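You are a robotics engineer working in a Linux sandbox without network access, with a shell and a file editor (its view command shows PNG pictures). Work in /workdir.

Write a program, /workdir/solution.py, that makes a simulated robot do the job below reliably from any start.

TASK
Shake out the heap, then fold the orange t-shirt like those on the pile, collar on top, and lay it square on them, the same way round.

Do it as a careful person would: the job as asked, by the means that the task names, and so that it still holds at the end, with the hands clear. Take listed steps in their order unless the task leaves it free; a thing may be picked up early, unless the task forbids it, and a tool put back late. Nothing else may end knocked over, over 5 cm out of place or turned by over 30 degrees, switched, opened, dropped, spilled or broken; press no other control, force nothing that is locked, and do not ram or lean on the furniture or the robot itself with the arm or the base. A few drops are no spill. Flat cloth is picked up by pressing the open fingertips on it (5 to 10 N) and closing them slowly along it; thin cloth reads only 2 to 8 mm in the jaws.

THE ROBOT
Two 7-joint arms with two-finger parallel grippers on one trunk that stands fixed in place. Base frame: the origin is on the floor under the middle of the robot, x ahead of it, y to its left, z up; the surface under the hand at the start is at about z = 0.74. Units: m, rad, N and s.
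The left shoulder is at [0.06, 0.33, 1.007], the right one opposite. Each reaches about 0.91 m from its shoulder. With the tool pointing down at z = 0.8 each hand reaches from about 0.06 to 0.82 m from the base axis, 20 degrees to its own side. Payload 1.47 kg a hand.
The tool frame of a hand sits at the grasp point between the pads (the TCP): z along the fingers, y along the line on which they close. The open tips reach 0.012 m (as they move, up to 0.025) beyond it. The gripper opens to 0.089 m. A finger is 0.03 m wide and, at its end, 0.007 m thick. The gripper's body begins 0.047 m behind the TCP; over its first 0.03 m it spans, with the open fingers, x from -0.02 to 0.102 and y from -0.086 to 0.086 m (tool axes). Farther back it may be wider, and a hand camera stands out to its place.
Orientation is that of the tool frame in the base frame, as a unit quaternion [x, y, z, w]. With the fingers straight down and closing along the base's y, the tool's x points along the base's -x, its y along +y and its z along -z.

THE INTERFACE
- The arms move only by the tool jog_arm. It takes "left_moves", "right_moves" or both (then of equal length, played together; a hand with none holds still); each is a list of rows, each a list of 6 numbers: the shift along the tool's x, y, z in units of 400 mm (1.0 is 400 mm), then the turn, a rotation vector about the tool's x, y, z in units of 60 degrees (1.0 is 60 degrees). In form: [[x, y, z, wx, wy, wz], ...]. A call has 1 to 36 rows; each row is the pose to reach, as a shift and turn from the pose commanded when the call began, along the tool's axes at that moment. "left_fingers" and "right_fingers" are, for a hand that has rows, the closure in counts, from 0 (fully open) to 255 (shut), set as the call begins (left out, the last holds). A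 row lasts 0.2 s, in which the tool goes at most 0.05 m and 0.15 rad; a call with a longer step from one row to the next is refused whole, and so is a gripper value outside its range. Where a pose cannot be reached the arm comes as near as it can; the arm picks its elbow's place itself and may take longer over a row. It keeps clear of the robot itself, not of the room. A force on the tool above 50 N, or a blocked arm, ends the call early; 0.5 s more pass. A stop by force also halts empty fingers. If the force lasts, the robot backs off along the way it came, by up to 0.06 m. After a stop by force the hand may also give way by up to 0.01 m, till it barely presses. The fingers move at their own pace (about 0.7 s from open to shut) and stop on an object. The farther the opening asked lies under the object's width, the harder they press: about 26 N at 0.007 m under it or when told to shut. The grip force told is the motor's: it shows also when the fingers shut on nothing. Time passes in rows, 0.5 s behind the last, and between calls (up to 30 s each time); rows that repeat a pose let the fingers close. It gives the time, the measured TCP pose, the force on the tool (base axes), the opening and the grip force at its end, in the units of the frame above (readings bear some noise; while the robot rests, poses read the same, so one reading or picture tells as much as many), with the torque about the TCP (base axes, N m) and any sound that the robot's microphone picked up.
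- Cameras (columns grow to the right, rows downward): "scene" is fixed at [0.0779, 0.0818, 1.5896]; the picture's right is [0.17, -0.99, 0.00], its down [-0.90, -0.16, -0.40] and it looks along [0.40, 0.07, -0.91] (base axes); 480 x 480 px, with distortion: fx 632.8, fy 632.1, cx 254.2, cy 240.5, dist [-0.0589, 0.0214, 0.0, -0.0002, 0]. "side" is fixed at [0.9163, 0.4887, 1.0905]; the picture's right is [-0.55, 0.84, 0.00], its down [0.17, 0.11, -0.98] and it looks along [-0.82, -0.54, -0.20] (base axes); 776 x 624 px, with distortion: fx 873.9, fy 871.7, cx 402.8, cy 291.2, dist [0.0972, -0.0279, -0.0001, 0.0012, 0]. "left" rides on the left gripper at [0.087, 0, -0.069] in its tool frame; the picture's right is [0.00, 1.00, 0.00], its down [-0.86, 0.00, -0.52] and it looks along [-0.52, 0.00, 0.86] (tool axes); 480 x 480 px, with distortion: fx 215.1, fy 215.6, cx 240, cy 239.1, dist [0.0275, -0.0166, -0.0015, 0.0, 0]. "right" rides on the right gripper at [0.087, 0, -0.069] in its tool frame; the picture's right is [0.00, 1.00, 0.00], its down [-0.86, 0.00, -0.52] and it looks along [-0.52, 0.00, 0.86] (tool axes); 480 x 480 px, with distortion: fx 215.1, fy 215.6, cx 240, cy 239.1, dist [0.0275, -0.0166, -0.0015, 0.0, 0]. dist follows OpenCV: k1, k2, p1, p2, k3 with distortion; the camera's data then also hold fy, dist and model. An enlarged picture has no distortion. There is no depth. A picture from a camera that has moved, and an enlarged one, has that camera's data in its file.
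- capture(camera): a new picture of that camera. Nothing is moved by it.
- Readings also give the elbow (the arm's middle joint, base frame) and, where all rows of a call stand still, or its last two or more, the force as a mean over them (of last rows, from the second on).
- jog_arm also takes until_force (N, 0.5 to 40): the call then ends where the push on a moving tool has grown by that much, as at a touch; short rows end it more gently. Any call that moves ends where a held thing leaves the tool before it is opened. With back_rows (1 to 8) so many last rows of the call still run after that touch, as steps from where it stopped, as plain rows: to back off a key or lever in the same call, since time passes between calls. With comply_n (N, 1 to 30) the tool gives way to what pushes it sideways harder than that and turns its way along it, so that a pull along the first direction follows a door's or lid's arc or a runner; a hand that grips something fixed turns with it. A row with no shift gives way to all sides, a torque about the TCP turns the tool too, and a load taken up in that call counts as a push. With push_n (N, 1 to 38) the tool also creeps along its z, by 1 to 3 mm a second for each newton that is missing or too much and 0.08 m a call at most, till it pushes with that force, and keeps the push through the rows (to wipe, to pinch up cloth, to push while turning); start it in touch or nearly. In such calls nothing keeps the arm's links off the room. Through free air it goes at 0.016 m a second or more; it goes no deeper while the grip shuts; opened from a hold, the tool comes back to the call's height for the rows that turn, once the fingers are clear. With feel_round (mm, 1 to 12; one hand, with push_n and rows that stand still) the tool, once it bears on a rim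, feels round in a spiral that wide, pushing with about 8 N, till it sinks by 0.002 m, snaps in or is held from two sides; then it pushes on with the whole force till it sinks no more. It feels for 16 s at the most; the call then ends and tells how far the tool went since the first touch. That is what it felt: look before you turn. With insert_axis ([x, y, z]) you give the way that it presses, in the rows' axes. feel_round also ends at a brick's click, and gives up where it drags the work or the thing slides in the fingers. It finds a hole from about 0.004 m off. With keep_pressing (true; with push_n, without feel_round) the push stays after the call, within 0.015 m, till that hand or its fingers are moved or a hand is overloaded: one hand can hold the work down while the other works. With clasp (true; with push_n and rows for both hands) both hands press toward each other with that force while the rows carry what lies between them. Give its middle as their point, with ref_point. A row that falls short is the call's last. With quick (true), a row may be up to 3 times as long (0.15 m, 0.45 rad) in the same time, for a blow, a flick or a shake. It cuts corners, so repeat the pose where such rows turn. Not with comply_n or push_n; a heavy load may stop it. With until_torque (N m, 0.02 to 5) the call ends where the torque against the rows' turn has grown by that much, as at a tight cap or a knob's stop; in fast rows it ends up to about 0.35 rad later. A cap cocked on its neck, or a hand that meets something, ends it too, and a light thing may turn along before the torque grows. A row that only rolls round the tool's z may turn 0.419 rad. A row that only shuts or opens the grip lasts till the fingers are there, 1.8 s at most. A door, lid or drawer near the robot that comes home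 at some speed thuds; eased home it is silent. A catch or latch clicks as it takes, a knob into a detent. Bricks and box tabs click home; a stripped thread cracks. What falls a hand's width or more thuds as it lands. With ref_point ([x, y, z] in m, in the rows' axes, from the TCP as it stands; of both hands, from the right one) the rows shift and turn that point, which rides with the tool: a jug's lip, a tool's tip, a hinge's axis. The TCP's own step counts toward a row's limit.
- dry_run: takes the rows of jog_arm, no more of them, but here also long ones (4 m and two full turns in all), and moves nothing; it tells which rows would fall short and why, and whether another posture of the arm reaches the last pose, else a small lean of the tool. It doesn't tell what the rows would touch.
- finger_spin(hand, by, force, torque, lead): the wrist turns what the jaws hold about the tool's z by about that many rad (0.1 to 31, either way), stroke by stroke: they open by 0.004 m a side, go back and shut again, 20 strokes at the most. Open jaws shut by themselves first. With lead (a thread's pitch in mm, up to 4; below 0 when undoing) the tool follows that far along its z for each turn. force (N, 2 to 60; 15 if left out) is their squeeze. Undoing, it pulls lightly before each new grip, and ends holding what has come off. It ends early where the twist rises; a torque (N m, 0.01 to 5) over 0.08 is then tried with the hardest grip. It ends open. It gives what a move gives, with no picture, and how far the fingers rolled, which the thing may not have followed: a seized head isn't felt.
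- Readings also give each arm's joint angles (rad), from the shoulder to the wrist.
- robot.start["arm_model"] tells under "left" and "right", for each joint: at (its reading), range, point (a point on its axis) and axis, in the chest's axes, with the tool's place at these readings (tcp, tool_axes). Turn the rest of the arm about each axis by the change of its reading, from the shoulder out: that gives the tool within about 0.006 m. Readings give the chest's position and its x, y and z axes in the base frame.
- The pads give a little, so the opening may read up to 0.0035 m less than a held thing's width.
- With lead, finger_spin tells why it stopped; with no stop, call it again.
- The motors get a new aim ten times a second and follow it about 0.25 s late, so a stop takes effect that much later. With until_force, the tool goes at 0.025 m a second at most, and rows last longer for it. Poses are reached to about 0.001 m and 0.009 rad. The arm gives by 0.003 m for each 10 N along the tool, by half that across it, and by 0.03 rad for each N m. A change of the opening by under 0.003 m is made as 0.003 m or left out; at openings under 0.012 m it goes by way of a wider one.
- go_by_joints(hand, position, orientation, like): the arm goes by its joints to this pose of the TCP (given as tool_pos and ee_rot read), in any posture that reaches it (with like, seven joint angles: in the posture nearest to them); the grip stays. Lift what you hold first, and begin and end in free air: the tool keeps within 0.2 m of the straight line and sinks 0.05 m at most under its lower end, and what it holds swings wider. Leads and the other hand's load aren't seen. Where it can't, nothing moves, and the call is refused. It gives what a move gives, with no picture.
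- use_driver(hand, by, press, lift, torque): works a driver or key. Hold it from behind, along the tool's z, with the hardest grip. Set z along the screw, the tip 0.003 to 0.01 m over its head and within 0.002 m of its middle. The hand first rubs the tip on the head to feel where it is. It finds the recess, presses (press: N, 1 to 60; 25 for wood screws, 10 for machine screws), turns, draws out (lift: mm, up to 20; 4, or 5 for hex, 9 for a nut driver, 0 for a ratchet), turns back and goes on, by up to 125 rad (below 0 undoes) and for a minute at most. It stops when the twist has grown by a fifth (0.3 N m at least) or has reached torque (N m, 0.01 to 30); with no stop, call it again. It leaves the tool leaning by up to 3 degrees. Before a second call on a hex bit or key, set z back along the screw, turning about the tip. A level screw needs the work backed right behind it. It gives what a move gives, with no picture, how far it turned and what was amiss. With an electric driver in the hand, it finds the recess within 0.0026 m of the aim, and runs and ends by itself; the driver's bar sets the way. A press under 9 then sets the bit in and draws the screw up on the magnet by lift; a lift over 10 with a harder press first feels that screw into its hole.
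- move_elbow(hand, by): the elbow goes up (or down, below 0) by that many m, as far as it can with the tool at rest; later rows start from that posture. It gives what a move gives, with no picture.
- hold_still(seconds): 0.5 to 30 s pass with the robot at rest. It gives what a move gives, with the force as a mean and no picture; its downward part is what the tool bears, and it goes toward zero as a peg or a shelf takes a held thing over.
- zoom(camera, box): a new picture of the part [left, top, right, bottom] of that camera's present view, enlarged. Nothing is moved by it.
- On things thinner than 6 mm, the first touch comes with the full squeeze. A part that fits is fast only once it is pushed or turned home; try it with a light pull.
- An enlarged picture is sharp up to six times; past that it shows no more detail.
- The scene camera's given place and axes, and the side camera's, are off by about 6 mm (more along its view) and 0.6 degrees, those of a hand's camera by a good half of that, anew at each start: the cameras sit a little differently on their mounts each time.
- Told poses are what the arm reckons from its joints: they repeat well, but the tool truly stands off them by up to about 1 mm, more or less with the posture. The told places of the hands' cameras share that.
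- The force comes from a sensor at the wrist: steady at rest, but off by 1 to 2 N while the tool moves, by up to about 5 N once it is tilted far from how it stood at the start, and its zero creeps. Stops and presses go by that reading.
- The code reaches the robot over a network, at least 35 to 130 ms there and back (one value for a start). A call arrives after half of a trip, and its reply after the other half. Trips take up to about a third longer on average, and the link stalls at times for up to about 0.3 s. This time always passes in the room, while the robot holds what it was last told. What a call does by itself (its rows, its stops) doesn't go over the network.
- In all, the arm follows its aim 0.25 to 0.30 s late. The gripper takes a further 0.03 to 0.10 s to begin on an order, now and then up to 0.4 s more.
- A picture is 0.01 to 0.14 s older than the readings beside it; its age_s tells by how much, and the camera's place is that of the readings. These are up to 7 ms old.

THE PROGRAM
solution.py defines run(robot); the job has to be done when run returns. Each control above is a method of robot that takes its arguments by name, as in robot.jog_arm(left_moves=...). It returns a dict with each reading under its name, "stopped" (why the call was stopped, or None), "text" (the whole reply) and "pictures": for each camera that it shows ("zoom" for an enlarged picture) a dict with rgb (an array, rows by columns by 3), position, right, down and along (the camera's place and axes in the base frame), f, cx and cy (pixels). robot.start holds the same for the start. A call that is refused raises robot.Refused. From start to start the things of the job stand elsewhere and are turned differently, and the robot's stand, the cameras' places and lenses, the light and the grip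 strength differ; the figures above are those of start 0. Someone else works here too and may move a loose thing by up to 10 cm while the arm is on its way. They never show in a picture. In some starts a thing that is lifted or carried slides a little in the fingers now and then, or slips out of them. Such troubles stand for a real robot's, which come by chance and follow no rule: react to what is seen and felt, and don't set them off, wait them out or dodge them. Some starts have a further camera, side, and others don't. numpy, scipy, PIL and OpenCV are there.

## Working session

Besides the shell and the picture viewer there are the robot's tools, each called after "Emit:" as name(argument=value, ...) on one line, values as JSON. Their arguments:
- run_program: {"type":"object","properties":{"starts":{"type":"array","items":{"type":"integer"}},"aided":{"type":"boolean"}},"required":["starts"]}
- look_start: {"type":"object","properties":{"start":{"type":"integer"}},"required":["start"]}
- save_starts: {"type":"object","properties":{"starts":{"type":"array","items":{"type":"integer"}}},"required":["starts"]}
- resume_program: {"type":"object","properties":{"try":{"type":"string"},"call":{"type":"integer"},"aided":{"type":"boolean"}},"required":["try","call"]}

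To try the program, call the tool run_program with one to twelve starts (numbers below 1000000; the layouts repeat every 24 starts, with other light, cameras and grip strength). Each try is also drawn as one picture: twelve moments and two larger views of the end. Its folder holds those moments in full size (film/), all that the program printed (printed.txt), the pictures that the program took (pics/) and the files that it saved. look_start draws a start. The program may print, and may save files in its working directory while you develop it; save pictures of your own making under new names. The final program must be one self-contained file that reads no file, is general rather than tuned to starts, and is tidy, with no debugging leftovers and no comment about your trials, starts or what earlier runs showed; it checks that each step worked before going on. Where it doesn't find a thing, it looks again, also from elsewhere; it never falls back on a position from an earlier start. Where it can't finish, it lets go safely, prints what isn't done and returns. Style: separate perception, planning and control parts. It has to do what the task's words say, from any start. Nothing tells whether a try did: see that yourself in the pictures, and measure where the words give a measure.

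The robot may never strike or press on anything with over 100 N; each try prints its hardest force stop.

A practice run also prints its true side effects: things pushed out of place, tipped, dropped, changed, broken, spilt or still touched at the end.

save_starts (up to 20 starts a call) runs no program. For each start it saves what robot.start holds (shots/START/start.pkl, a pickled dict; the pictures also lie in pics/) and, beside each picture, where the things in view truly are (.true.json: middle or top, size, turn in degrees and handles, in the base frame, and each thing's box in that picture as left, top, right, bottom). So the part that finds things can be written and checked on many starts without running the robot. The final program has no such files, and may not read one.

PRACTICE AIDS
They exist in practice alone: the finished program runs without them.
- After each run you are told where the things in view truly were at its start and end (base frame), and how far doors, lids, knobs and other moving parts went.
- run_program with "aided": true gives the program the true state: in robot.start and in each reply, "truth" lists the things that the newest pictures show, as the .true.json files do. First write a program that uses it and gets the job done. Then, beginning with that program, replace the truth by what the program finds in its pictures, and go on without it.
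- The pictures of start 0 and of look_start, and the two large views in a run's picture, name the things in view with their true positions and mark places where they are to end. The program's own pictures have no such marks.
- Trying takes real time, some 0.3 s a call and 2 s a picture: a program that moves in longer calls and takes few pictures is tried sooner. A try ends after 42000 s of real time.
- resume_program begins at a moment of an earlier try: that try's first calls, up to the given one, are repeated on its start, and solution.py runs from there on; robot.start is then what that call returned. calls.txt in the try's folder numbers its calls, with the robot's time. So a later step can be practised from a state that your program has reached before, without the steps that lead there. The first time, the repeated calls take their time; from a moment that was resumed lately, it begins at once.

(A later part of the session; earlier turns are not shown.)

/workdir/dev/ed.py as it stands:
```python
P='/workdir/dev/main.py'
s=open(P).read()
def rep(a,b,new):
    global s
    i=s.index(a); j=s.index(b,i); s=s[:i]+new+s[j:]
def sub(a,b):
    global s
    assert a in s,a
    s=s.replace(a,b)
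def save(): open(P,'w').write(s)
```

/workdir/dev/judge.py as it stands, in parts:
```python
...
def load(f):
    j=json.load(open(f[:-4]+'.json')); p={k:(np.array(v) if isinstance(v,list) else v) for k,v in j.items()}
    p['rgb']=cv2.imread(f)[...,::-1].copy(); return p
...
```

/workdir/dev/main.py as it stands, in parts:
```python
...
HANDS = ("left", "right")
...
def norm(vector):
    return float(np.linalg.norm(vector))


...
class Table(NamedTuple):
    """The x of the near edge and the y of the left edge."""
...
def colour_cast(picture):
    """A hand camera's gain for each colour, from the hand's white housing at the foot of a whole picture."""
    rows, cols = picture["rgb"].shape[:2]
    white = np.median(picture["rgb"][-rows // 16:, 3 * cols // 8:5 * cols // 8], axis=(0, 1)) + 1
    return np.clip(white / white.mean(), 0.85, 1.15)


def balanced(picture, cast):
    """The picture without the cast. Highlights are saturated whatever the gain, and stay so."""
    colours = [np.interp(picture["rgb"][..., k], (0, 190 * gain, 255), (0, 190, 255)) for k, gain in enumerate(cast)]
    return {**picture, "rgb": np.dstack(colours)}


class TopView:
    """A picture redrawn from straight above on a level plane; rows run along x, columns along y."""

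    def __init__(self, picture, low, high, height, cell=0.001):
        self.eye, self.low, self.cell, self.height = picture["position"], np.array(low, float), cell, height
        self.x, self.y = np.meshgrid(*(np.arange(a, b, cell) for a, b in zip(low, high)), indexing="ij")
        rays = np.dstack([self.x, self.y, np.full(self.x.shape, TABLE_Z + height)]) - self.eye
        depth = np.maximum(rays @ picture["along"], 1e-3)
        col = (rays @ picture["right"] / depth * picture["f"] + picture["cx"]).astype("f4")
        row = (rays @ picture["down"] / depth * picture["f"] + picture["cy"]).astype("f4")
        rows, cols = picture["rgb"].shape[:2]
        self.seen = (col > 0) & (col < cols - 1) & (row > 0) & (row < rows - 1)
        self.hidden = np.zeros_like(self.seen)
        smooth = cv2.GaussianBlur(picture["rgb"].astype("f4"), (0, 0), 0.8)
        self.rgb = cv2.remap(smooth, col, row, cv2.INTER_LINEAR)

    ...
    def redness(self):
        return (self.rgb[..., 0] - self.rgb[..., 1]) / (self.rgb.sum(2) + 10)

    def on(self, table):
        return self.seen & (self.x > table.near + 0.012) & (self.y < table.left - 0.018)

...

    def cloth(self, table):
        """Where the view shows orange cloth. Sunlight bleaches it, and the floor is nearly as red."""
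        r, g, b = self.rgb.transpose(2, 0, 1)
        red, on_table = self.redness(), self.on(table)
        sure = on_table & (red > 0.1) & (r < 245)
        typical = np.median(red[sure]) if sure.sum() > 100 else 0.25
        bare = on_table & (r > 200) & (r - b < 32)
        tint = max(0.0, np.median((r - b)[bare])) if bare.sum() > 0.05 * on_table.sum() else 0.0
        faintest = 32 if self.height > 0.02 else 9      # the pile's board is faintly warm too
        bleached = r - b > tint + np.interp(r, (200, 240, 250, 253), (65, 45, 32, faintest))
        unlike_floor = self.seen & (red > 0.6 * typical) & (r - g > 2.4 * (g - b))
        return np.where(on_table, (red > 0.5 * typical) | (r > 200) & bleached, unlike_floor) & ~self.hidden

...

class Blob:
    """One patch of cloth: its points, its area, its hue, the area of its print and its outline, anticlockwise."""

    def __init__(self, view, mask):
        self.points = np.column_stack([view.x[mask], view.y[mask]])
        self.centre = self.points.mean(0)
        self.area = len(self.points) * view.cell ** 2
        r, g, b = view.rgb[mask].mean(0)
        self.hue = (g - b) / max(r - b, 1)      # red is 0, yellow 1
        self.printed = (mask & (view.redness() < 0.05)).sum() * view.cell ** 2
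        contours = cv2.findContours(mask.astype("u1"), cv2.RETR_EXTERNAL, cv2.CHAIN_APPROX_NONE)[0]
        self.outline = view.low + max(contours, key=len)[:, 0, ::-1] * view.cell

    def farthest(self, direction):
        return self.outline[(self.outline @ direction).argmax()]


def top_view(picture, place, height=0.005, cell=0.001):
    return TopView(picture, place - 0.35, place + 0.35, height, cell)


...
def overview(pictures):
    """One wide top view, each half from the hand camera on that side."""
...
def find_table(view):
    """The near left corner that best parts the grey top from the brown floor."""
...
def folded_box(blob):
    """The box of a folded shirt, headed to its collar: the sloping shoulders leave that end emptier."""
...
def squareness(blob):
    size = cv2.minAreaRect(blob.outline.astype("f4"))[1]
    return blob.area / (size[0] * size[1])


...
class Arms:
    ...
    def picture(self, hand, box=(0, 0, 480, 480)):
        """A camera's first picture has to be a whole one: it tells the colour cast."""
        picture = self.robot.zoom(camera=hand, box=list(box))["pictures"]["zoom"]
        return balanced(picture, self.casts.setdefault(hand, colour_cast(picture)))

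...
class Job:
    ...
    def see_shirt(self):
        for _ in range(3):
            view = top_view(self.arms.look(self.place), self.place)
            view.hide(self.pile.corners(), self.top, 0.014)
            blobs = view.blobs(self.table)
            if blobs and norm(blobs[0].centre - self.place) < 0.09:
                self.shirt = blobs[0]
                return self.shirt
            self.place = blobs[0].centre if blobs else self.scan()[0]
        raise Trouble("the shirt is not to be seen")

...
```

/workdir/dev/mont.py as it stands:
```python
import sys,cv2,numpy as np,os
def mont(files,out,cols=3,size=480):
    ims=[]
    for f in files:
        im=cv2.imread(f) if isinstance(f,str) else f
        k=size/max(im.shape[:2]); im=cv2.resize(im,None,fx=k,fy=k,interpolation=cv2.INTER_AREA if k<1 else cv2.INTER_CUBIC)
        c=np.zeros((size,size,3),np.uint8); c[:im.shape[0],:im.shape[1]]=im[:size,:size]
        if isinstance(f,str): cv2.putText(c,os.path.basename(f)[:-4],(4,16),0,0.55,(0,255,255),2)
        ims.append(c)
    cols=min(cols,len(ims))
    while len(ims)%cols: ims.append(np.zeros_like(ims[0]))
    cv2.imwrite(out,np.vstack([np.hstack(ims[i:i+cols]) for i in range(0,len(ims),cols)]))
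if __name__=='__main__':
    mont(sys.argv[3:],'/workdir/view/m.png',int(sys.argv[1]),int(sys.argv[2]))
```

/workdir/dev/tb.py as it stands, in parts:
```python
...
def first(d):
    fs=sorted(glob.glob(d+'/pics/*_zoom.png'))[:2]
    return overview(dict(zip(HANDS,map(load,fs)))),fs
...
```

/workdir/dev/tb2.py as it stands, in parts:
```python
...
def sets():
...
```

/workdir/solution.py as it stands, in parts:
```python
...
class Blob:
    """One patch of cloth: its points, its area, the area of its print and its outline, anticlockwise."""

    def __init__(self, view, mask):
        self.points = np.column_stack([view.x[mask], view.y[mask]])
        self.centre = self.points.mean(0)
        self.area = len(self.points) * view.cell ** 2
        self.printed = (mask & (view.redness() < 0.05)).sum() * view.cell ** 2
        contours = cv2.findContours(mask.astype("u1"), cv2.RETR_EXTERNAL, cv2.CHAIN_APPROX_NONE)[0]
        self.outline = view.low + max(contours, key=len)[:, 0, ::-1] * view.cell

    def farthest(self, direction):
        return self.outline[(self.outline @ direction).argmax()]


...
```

View /workdir/view/m.png

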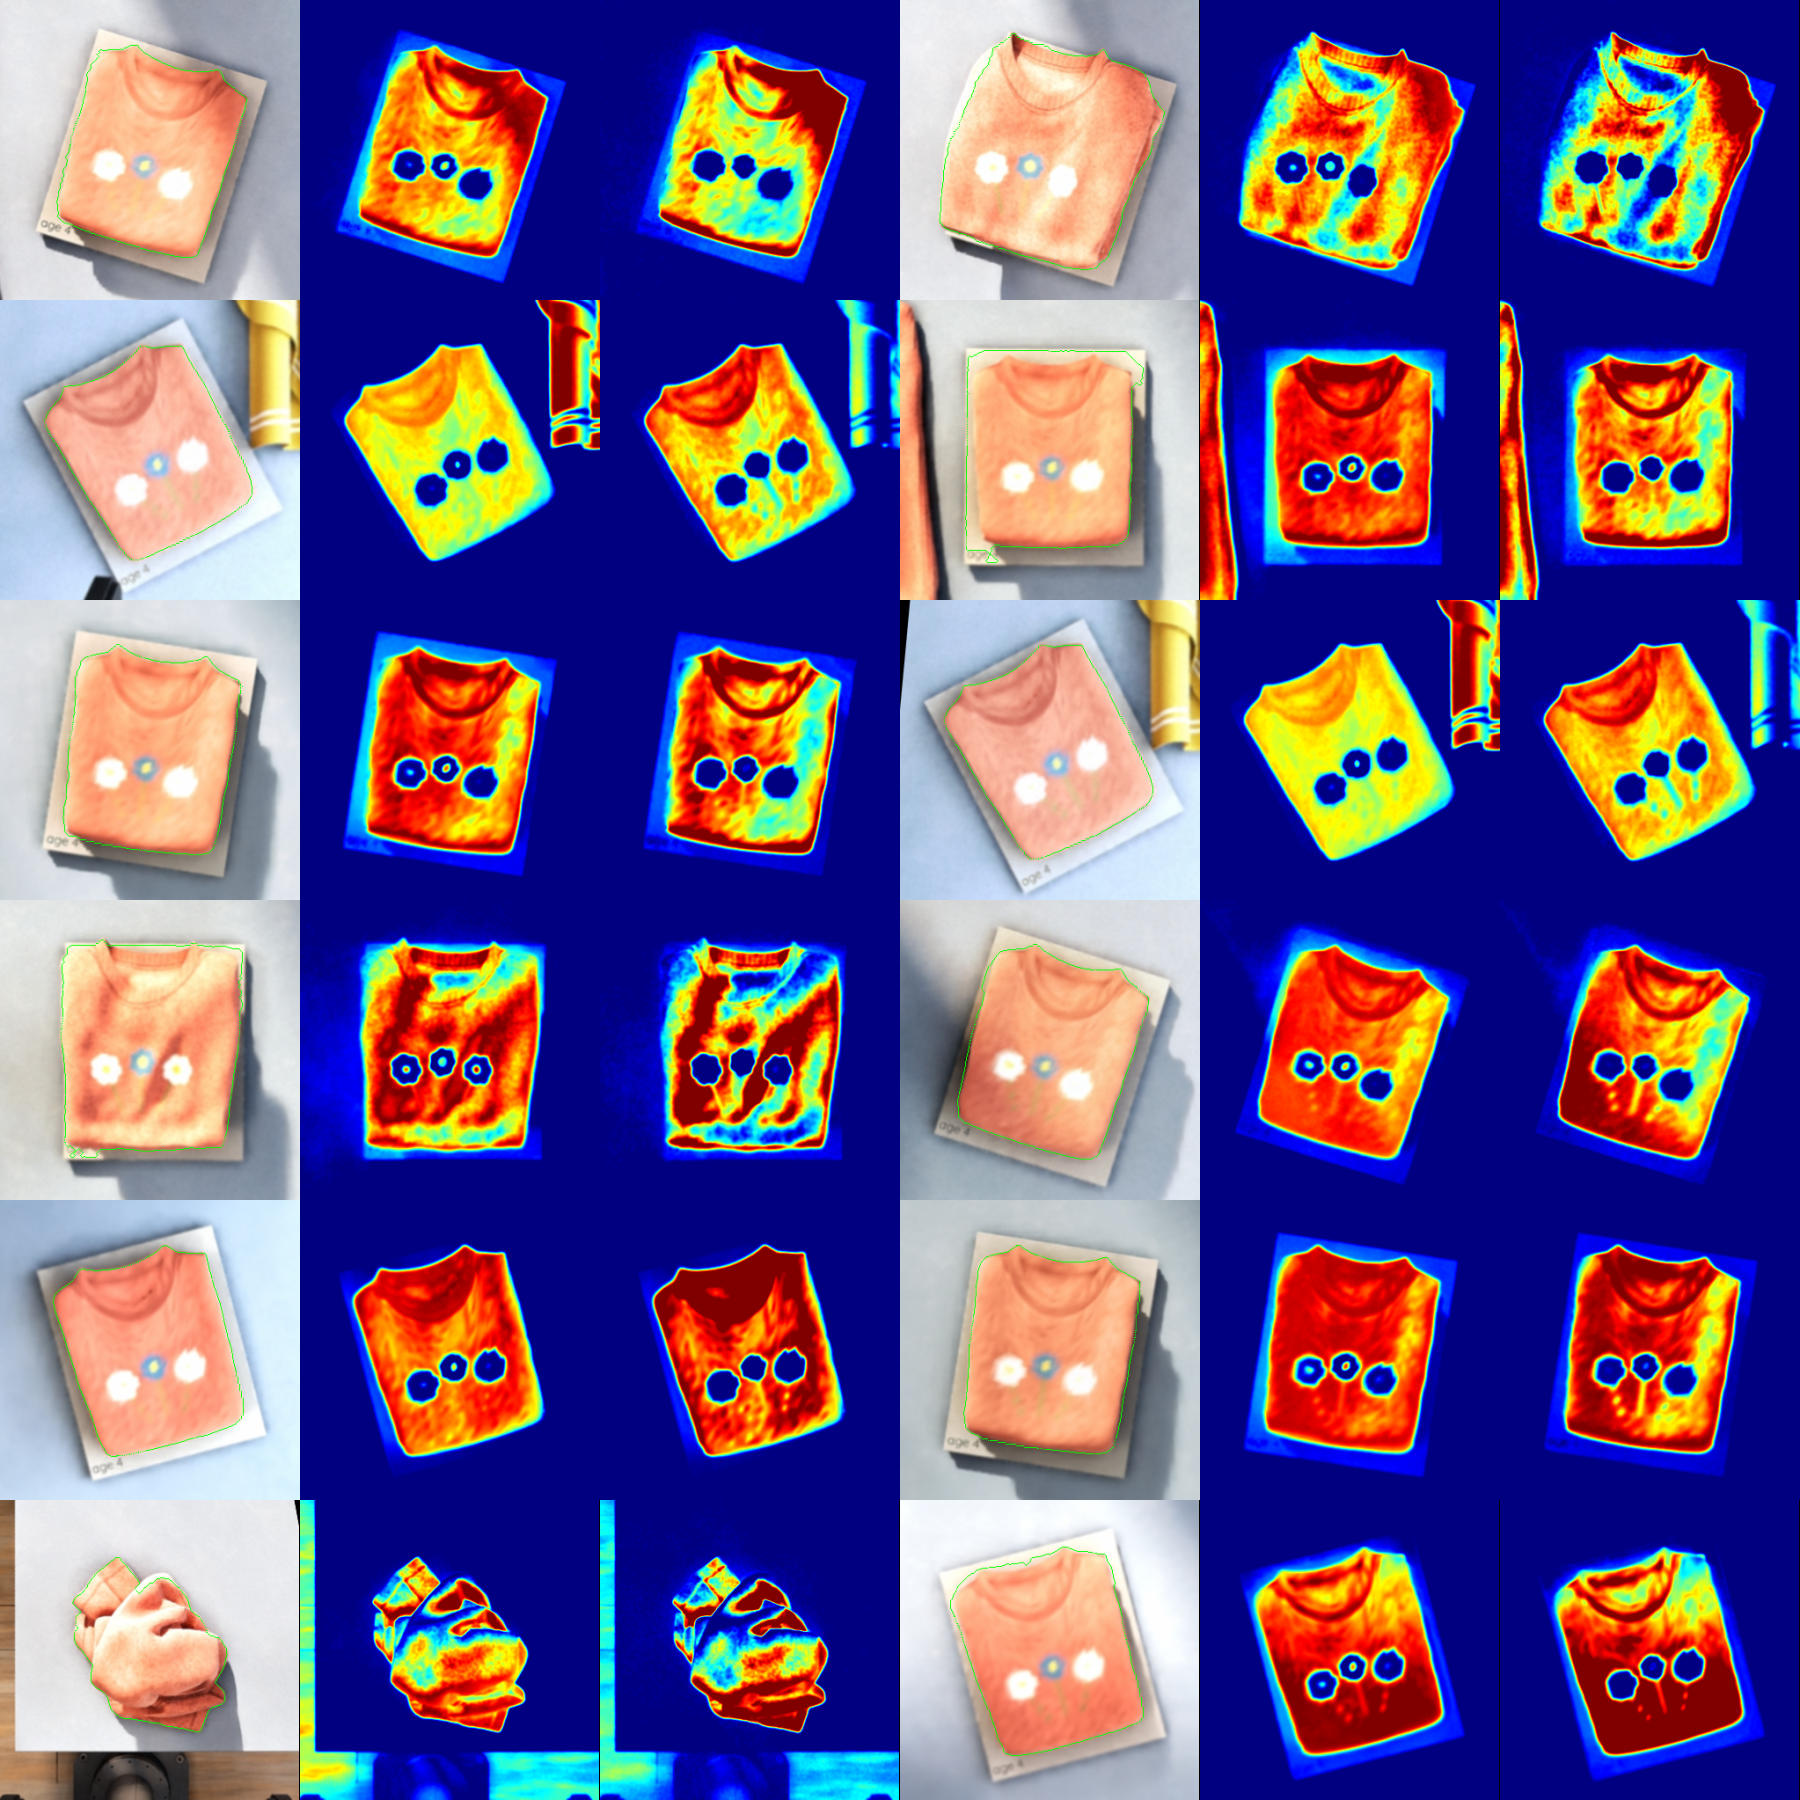

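```bash
cd /workdir/dev; cp main.py main_tmp.py; python3 - <<'E'
from ed import *
import ed
rep('    def cloth(self, table):','class Blob:','''    def cloth(self, table, faint):
        """Where the view shows orange cloth. Sunlight bleaches it, and the floor is nearly as red.

        With faint, nearly white highlights count too; that won't do by the pile's board, which is as warm.
        """
        r, g, b = self.rgb.transpose(2, 0, 1)
        red, on_table = self.redness(), self.on(table)
        sure = on_table & (red > 0.1)
        if sure.sum() < 100:
            return sure
        typical = np.percentile(red[sure], 50 + 50 * (r[sure] >= 245).mean())
        bare = on_table & (r > 200) & (r - b < 32)
        tint = max(0.0, np.median((r - b)[bare])) if bare.sum() > 0.05 * on_table.sum() else 0.0
        least = tint + np.interp(r, (200, 240, 250, 253), (65, 45, 32, 9))
        bleached = (r > 200) & (r - b > np.maximum(least, 0.0 if faint else 0.52 * np.median((r - b)[sure])))
        unlike_floor = (red > 0.6 * typical) & (hue(self.rgb) < np.clip(np.median(hue(self.rgb[sure])) + 0.07, 0.29, 0.37))
        return np.where(on_table, (red > 0.5 * typical) | bleached, self.seen & unlike_floor) & ~self.hidden

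    def blobs(self, table, faint=False):
        """The filled patches of orange cloth, largest first."""
        cloth = ndimage.binary_opening(self.cloth(table, faint), iterations=2)
        cloth = ndimage.binary_closing(cloth, iterations=max(1, round(0.004 / self.cell)))
        labels, count = ndimage.label(ndimage.binary_fill_holes(cloth))
        sizes = np.bincount(labels.ravel(), minlength=count + 1)[1:] * self.cell ** 2
        masks = [labels == k + 1 for k in np.argsort(-sizes) if sizes[k] >= 0.008]
        return [Blob(self, mask) for mask in masks if hue(self.rgb[mask].mean(0)) < 0.58]


''')
sub('''        r, g, b = view.rgb[mask].mean(0)
        self.hue = (g - b) / max(r - b, 1)      # red is 0, yellow 1
''','')
sub('''its area, its hue, the area of its print and''','''its area, the area of its print and''')
sub('''class TopView:
''','''def hue(rgb):
    """From red, 0, to yellow, 1."""
    return (rgb[..., 1] - rgb[..., 2]) / np.maximum(rgb[..., 0] - rgb[..., 2], 1)


class TopView:
''')
sub('''        self.eye, self.low, self.cell, self.height = picture["position"], np.array(low, float), cell, height
''','''        self.eye, self.low, self.cell = picture["position"], np.array(low, float), cell
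''')
sub('''            blobs = view.blobs(self.table)
            if blobs and''','''            blobs = view.blobs(self.table, faint=True)
            if blobs and''')
save()
E
cat > cmp3.py <<'E'
from tb2 import *
import main_tmp as O
from scipy.spatial import cKDTree
DB=pickle.load(open('/tmp/db.pkl','rb')); res=[]; sizes=[]
for d,n,k,q,t in DB:
    t=Table(*t); c=q['position'][:2]
    a=min(O.top_view(q,c,.005,.004).blobs(t),key=lambda b:norm(b.centre-c),default=None)
    if a is None or '120015' in d and k>5: continue
    onpile=squareness(a)>.8 and max(np.ptp(a.outline,axis=0))<.35 and a.area>.04; h=.05 if onpile else .005
    a=min(O.top_view(q,c,h).blobs(t),key=lambda b:norm(b.centre-c)); b=min(top_view(q,c,h).blobs(t,not onpile),key=lambda b:norm(b.centre-c))
    dist=max(cKDTree(a.outline).query(b.outline)[0].max(),cKDTree(b.outline).query(a.outline)[0].max()); res.append(dist)
    if onpile and k<4 and d[:3]>='021':
        B=folded_box(min(top_view(q,c,.045).blobs(t),key=lambda b:norm(b.centre-c))); sizes.append((B.length,B.width,squareness(b),d,k))
    if dist>.005:
        im=top_view(q,c,h).rgb[...,::-1].clip(0,255).astype('u1').copy()
        for bl,col in ((a,(255,0,0)),(b,(0,255,0))):
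            ij=((bl.outline-(c-.35))/.001).astype(int).clip(0,698); im[ij[:,0],ij[:,1]]=im[ij[:,0]+1,ij[:,1]+1]=col
        m=170 if onpile else 60; im=im[::-1,::-1][m:-m,m:-m].copy(); cv2.imwrite(f'/tmp/cmp_{dist*1000:03.0f}_{d}_{k}.png',im)
print(len(res),np.percentile(res,[50,90,99,100]))
for i in range(3): s=sorted(sizes,key=lambda s:s[i]); print([(round(float(x[i]),3),x[3],x[4]) for x in s[:2]+[s[len(s)//2]]+s[-3:]])
E
rm -f /tmp/cmp_*; python3 cmp3.py 2>&1 | tail; ls /tmp/cmp_* | wc -l; python3 mont.py 5 370 $(ls -r /tmp/cmp_* | head -25)
```

```text
900 [0.         0.00104142 0.02025597 0.04159327]
[(0.2, '021_start43', 2), (0.216, '022_start57', 3), (0.22, '029_start120010', 3), (0.223, '021_start40', 2), (0.226, '021_start46', 2), (0.226, '021_start46', 3)]
[(0.174, '022_start57', 3), (0.175, '029_start120021', 2), (0.178, '037_start200062', 3), (0.181, '021_start38', 3), (0.182, '021_start46', 3), (0.184, '021_start38', 2)]
[(0.897, '021_start38', 2), (0.909, '029_start120011', 2), (0.92, '029_start120019', 3), (0.927, '030_start120012', 2), (0.927, '037_start200076', 2), (0.93, '021_start43', 2)]
23
```

View /workdir/view/m.png

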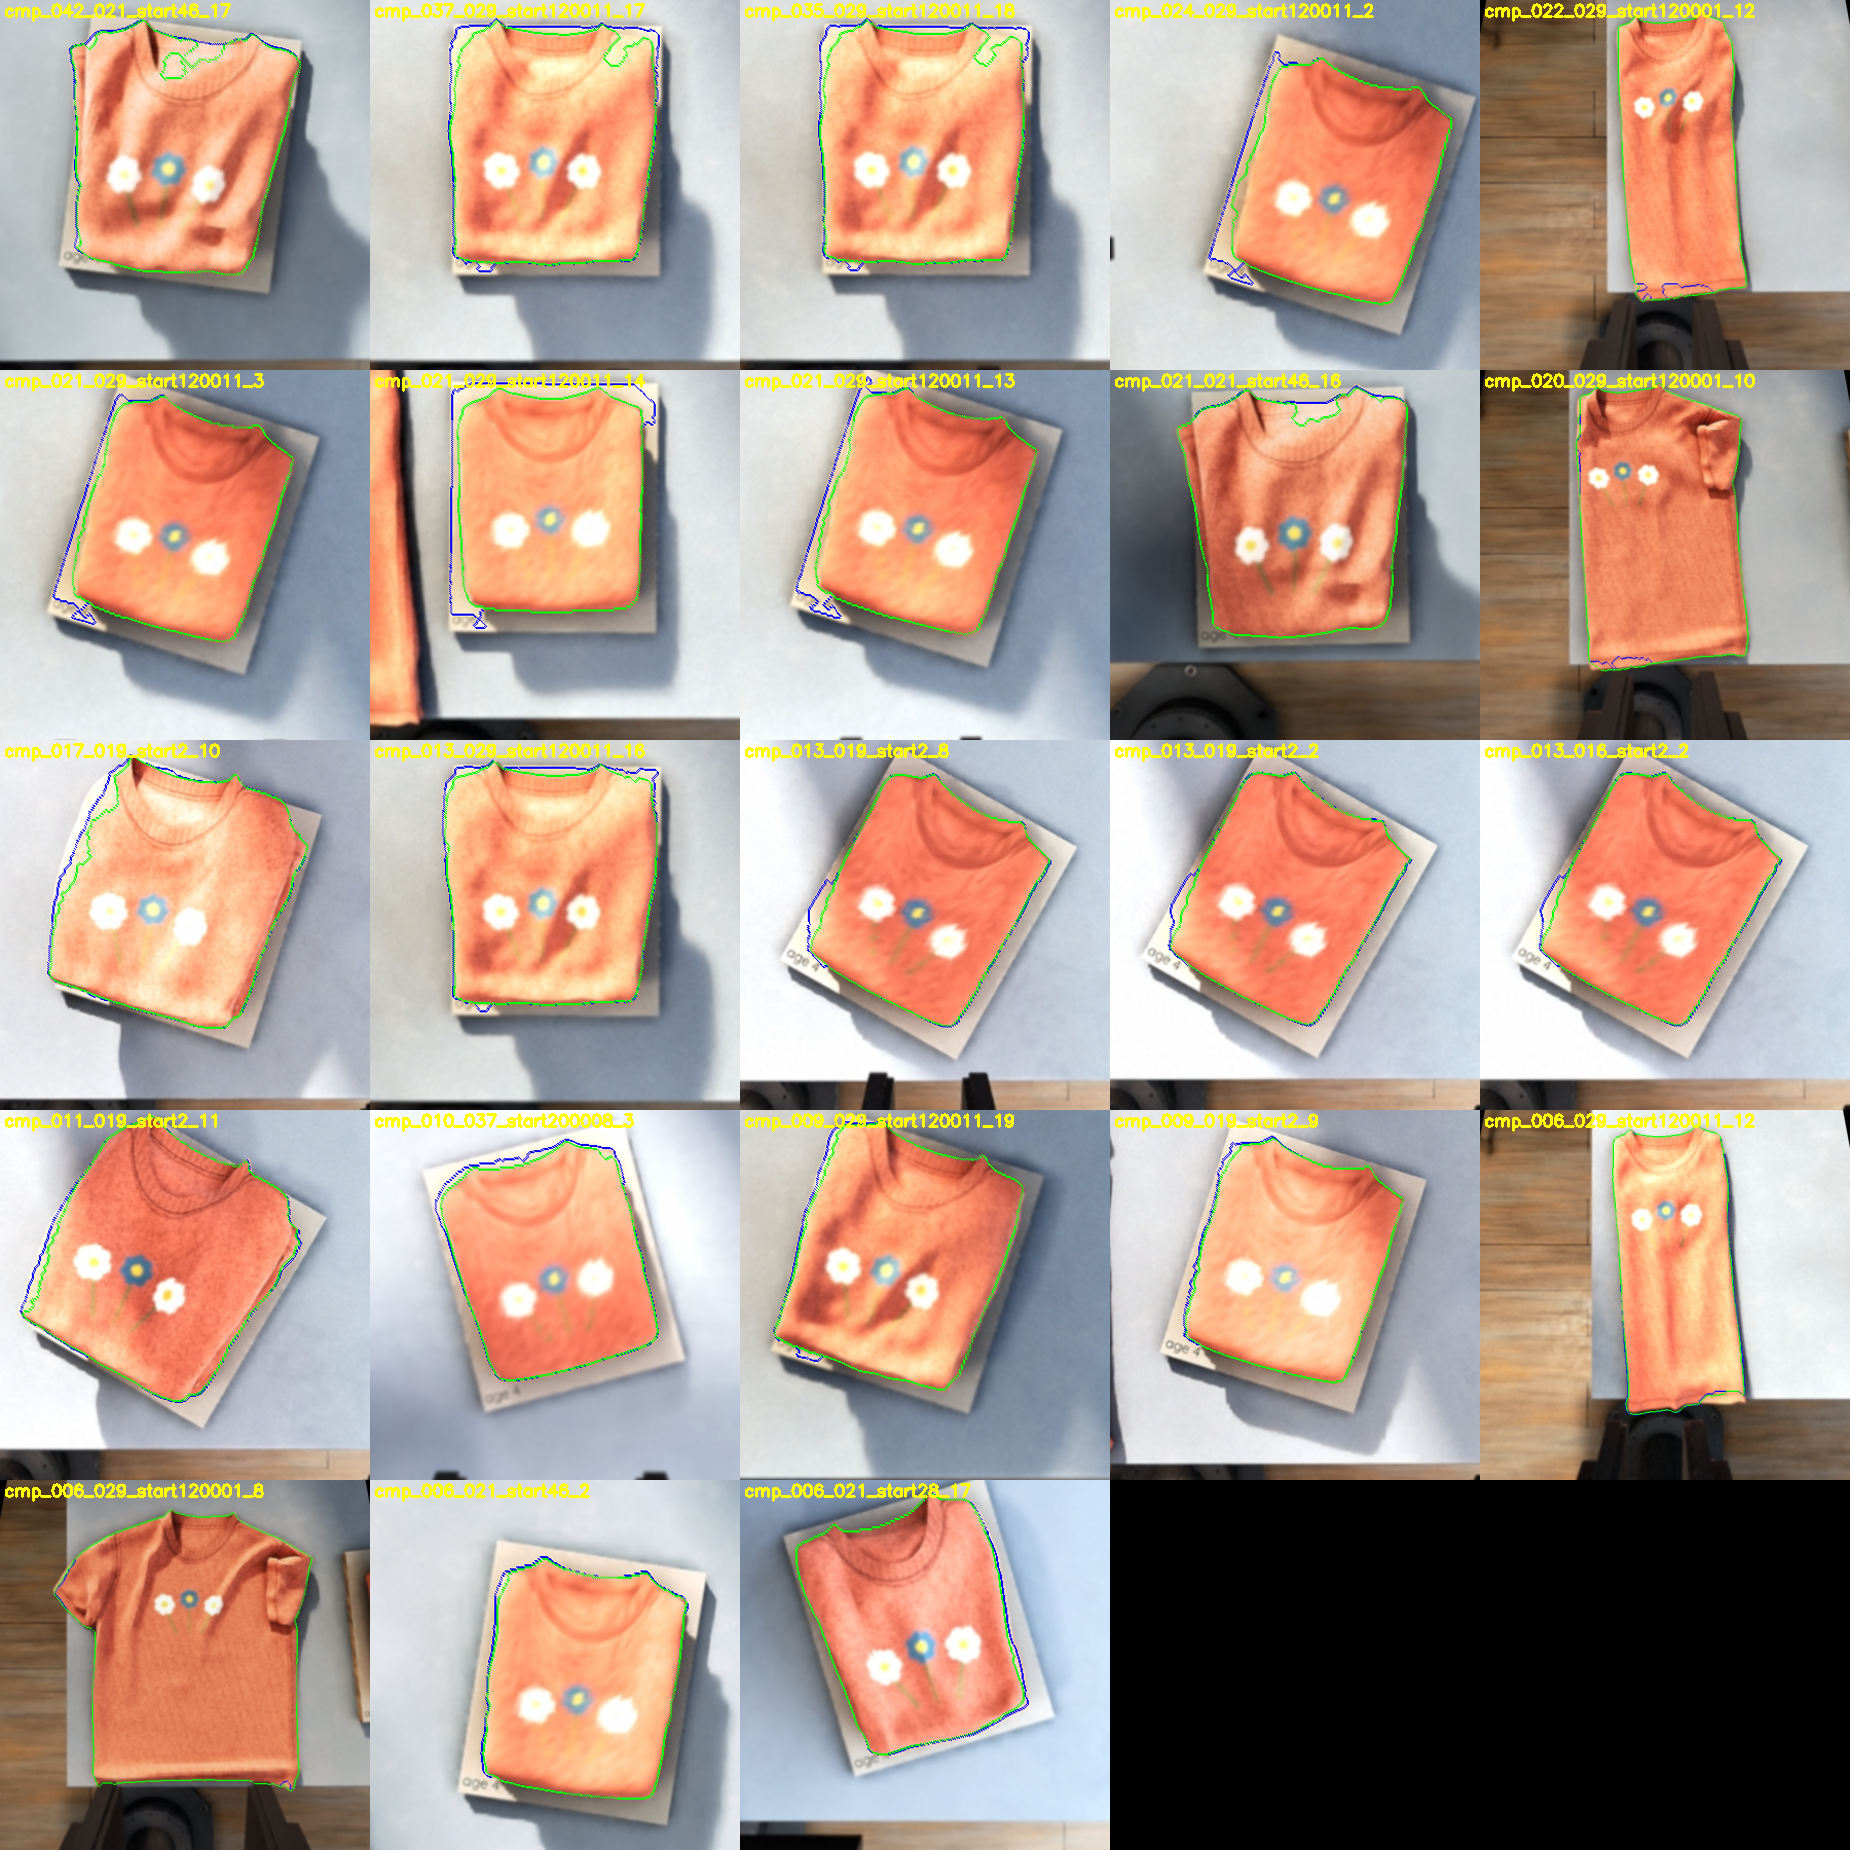

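```bash
cd /workdir/dev; python3 - <<'E'
from ed import *
sub('''        if sure.sum() < 100:
            return sure
        typical = np.percentile(red[sure], 50 + 50 * (r[sure] >= 245).mean())
''','''        if not sure.any():
            return sure
        shaded = sure & (r < 245)
        typical = np.median(red[shaded]) if shaded.sum() > 100 else 0.25
''')
save()
E
python3 tb2.py 2>&1 | grep -vE "start(4|120004|20|68|120020) " | cut -c1-170; cat > t10.py <<'E'
from tb2 import *
DB=pickle.load(open('/tmp/db.pkl','rb')); ims=[]; A=[]
for d,n,k,q,t in DB:
    if n%24==19 and k in (2,3): ims.append(q['rgb'][...,::-1].copy())
mont(ims,'/workdir/view/m.png',6,300)
for d,n,ps in sets():
    if ps[0]['f']>280 or ps[1]['f']>280: continue
    v=overview({h:balanced(p,colour_cast(p)) for h,p in zip(HANDS,ps)}); t=find_table(v); bs=sorted(v.blobs(t)[:2],key=lambda b:b.centre[1])
    A.append([squareness(b) for b in bs]+[b.area for b in bs]+[t.left-bs[1].centre[1],bs[1].centre[0]-t.near,bs[0].centre[0]-t.near])
print(np.percentile(A,[0,2,50,98,100],axis=0).round(3))
E
python3 t10.py
```

```text
016_start14 (0.92, 1, 1.1) [0.192 0.323] 0.31 0.11 [([500, -471], 0.93), ([460, -81], 0.76)]
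016_start14 (1.05, 0.95, 1.05) [0.267 0.176] 0.31 0.11 [([500, -473], 0.93), ([461, -81], 0.76)]
016_start14 (1.3, 1.3, 1.3) [0.246 0.119] 0.31 0.11 [([500, -471], 0.93), ([460, -81], 0.75)]
016_start2 (0.92, 1, 1.1) [0.354 0.122] 0.35 0.12 [([555, -495], 0.91), ([441, -70], 0.64)]
016_start2 (1.05, 0.95, 1.05) [0.354 0.122] 0.35 0.12 [([555, -495], 0.91), ([443, -69], 0.66)]
016_start2 (0.6, 0.6, 0.6) [0.354 0.119] 0.35 0.12 [([556, -498], 0.89), ([436, -74], 0.57)]
016_start2 (1.3, 1.3, 1.3) [0.354 0.125] 0.35 0.12 [([555, -497], 0.89), ([436, -73], 0.56)]
019_start14 (0.92, 1, 1.1) [0.192 0.311] 0.31 0.11 [([500, -471], 0.94), ([460, -81], 0.75)]
019_start14 (1.05, 0.95, 1.05) [0.267 0.176] 0.31 0.11 [([500, -473], 0.94), ([461, -81], 0.76)]
019_start14 (1.3, 1.3, 1.3) [0.246 0.119] 0.31 0.11 [([500, -471], 0.93), ([460, -81], 0.75)]
019_start2 (0.92, 1, 1.1) [0.354 0.122] 0.35 0.12 [([555, -495], 0.91), ([441, -70], 0.64)]
019_start2 (0.6, 0.6, 0.6) [0.354 0.119] 0.35 0.12 [([556, -498], 0.89), ([436, -74], 0.56)]
019_start2 (1.3, 1.3, 1.3) [0.354 0.125] 0.35 0.12 [([555, -497], 0.88), ([443, -73], 0.58)]
020_start3 (0.92, 1, 1.1) [0.3   0.179] 0.3 0.11 [([503, -533], 0.93), ([505, -63], 0.74)]
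020_start3 (1.05, 0.95, 1.05) [0.3  0.17] 0.3 0.11 [([503, -533], 0.93), ([505, -63], 0.75)]
020_start3 (1.3, 1.3, 1.3) [0.3   0.158] 0.3 0.11 [([503, -533], 0.93), ([505, -63], 0.75)]
021_start46 (0.6, 0.6, 0.6) [0.405 0.074] 0.4 0.06 [([643, -528], 0.74), ([635, -120], 0.76)]
022_start163 (1.3, 1.3, 1.3) [0.399 0.524] 0.4 0.51 [([631, -73], 0.91), ([607, 394], 0.76), ([484, -929], 0.75)]
029_start120008 (0.92, 1, 1.1) [0.303 0.182] 0.3 0.12 [([538, -479], 0.93), ([521, -43], 0.74)]
029_start120008 (1.05, 0.95, 1.05) [0.303 0.167] 0.3 0.12 [([538, -479], 0.94), ([521, -43], 0.74)]
029_start120011 (0.95, 1.05, 0.95) [ 0.399 -0.466] 0.4 0.12 [([660, -517], 0.59)]
030_start120014 (0.92, 1, 1.1) [0.3   0.176] 0.31 0.11 [([507, -474], 0.93), ([465, -76], 0.74)]
030_start120015 (0.92, 1, 1.1) [0.399 0.23 ] 0.4 0.21 [([634, -456], 0.94), ([621, 82], 0.75)]
030_start120015 (1.05, 0.95, 1.05) [0.399 0.23 ] 0.4 0.21 [([633, -457], 0.94), ([621, 82], 0.74)]
030_start120015 (1.3, 1.3, 1.3) [0.255 0.23 ] 0.4 0.21 [([635, -454], 0.93), ([621, 82], 0.74), ([336, 28], 0.85), ([336, -941], 0.67)]
037_start200097 (0.6, 0.6, 0.6) [0.246 0.173] 0.26 0.16 [([493, -500], 0.94), ([385, 20], 0.55)]
037_start200097 (1.3, 1.3, 1.3) [0.246 0.173] 0.26 0.16 [([493, -500], 0.93), ([383, 14], 0.63)]
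96 [0.0075 0.019  0.066  0.586 ]
[[0.904 0.634 0.041 0.021 0.099 0.109 0.175]
 [0.909 0.706 0.042 0.027 0.101 0.109 0.178]
 [0.931 0.752 0.044 0.032 0.155 0.198 0.234]
 [0.946 0.77  0.048 0.035 0.197 0.26  0.319]
 [0.95  0.777 0.048 0.036 0.204 0.267 0.323]]
```

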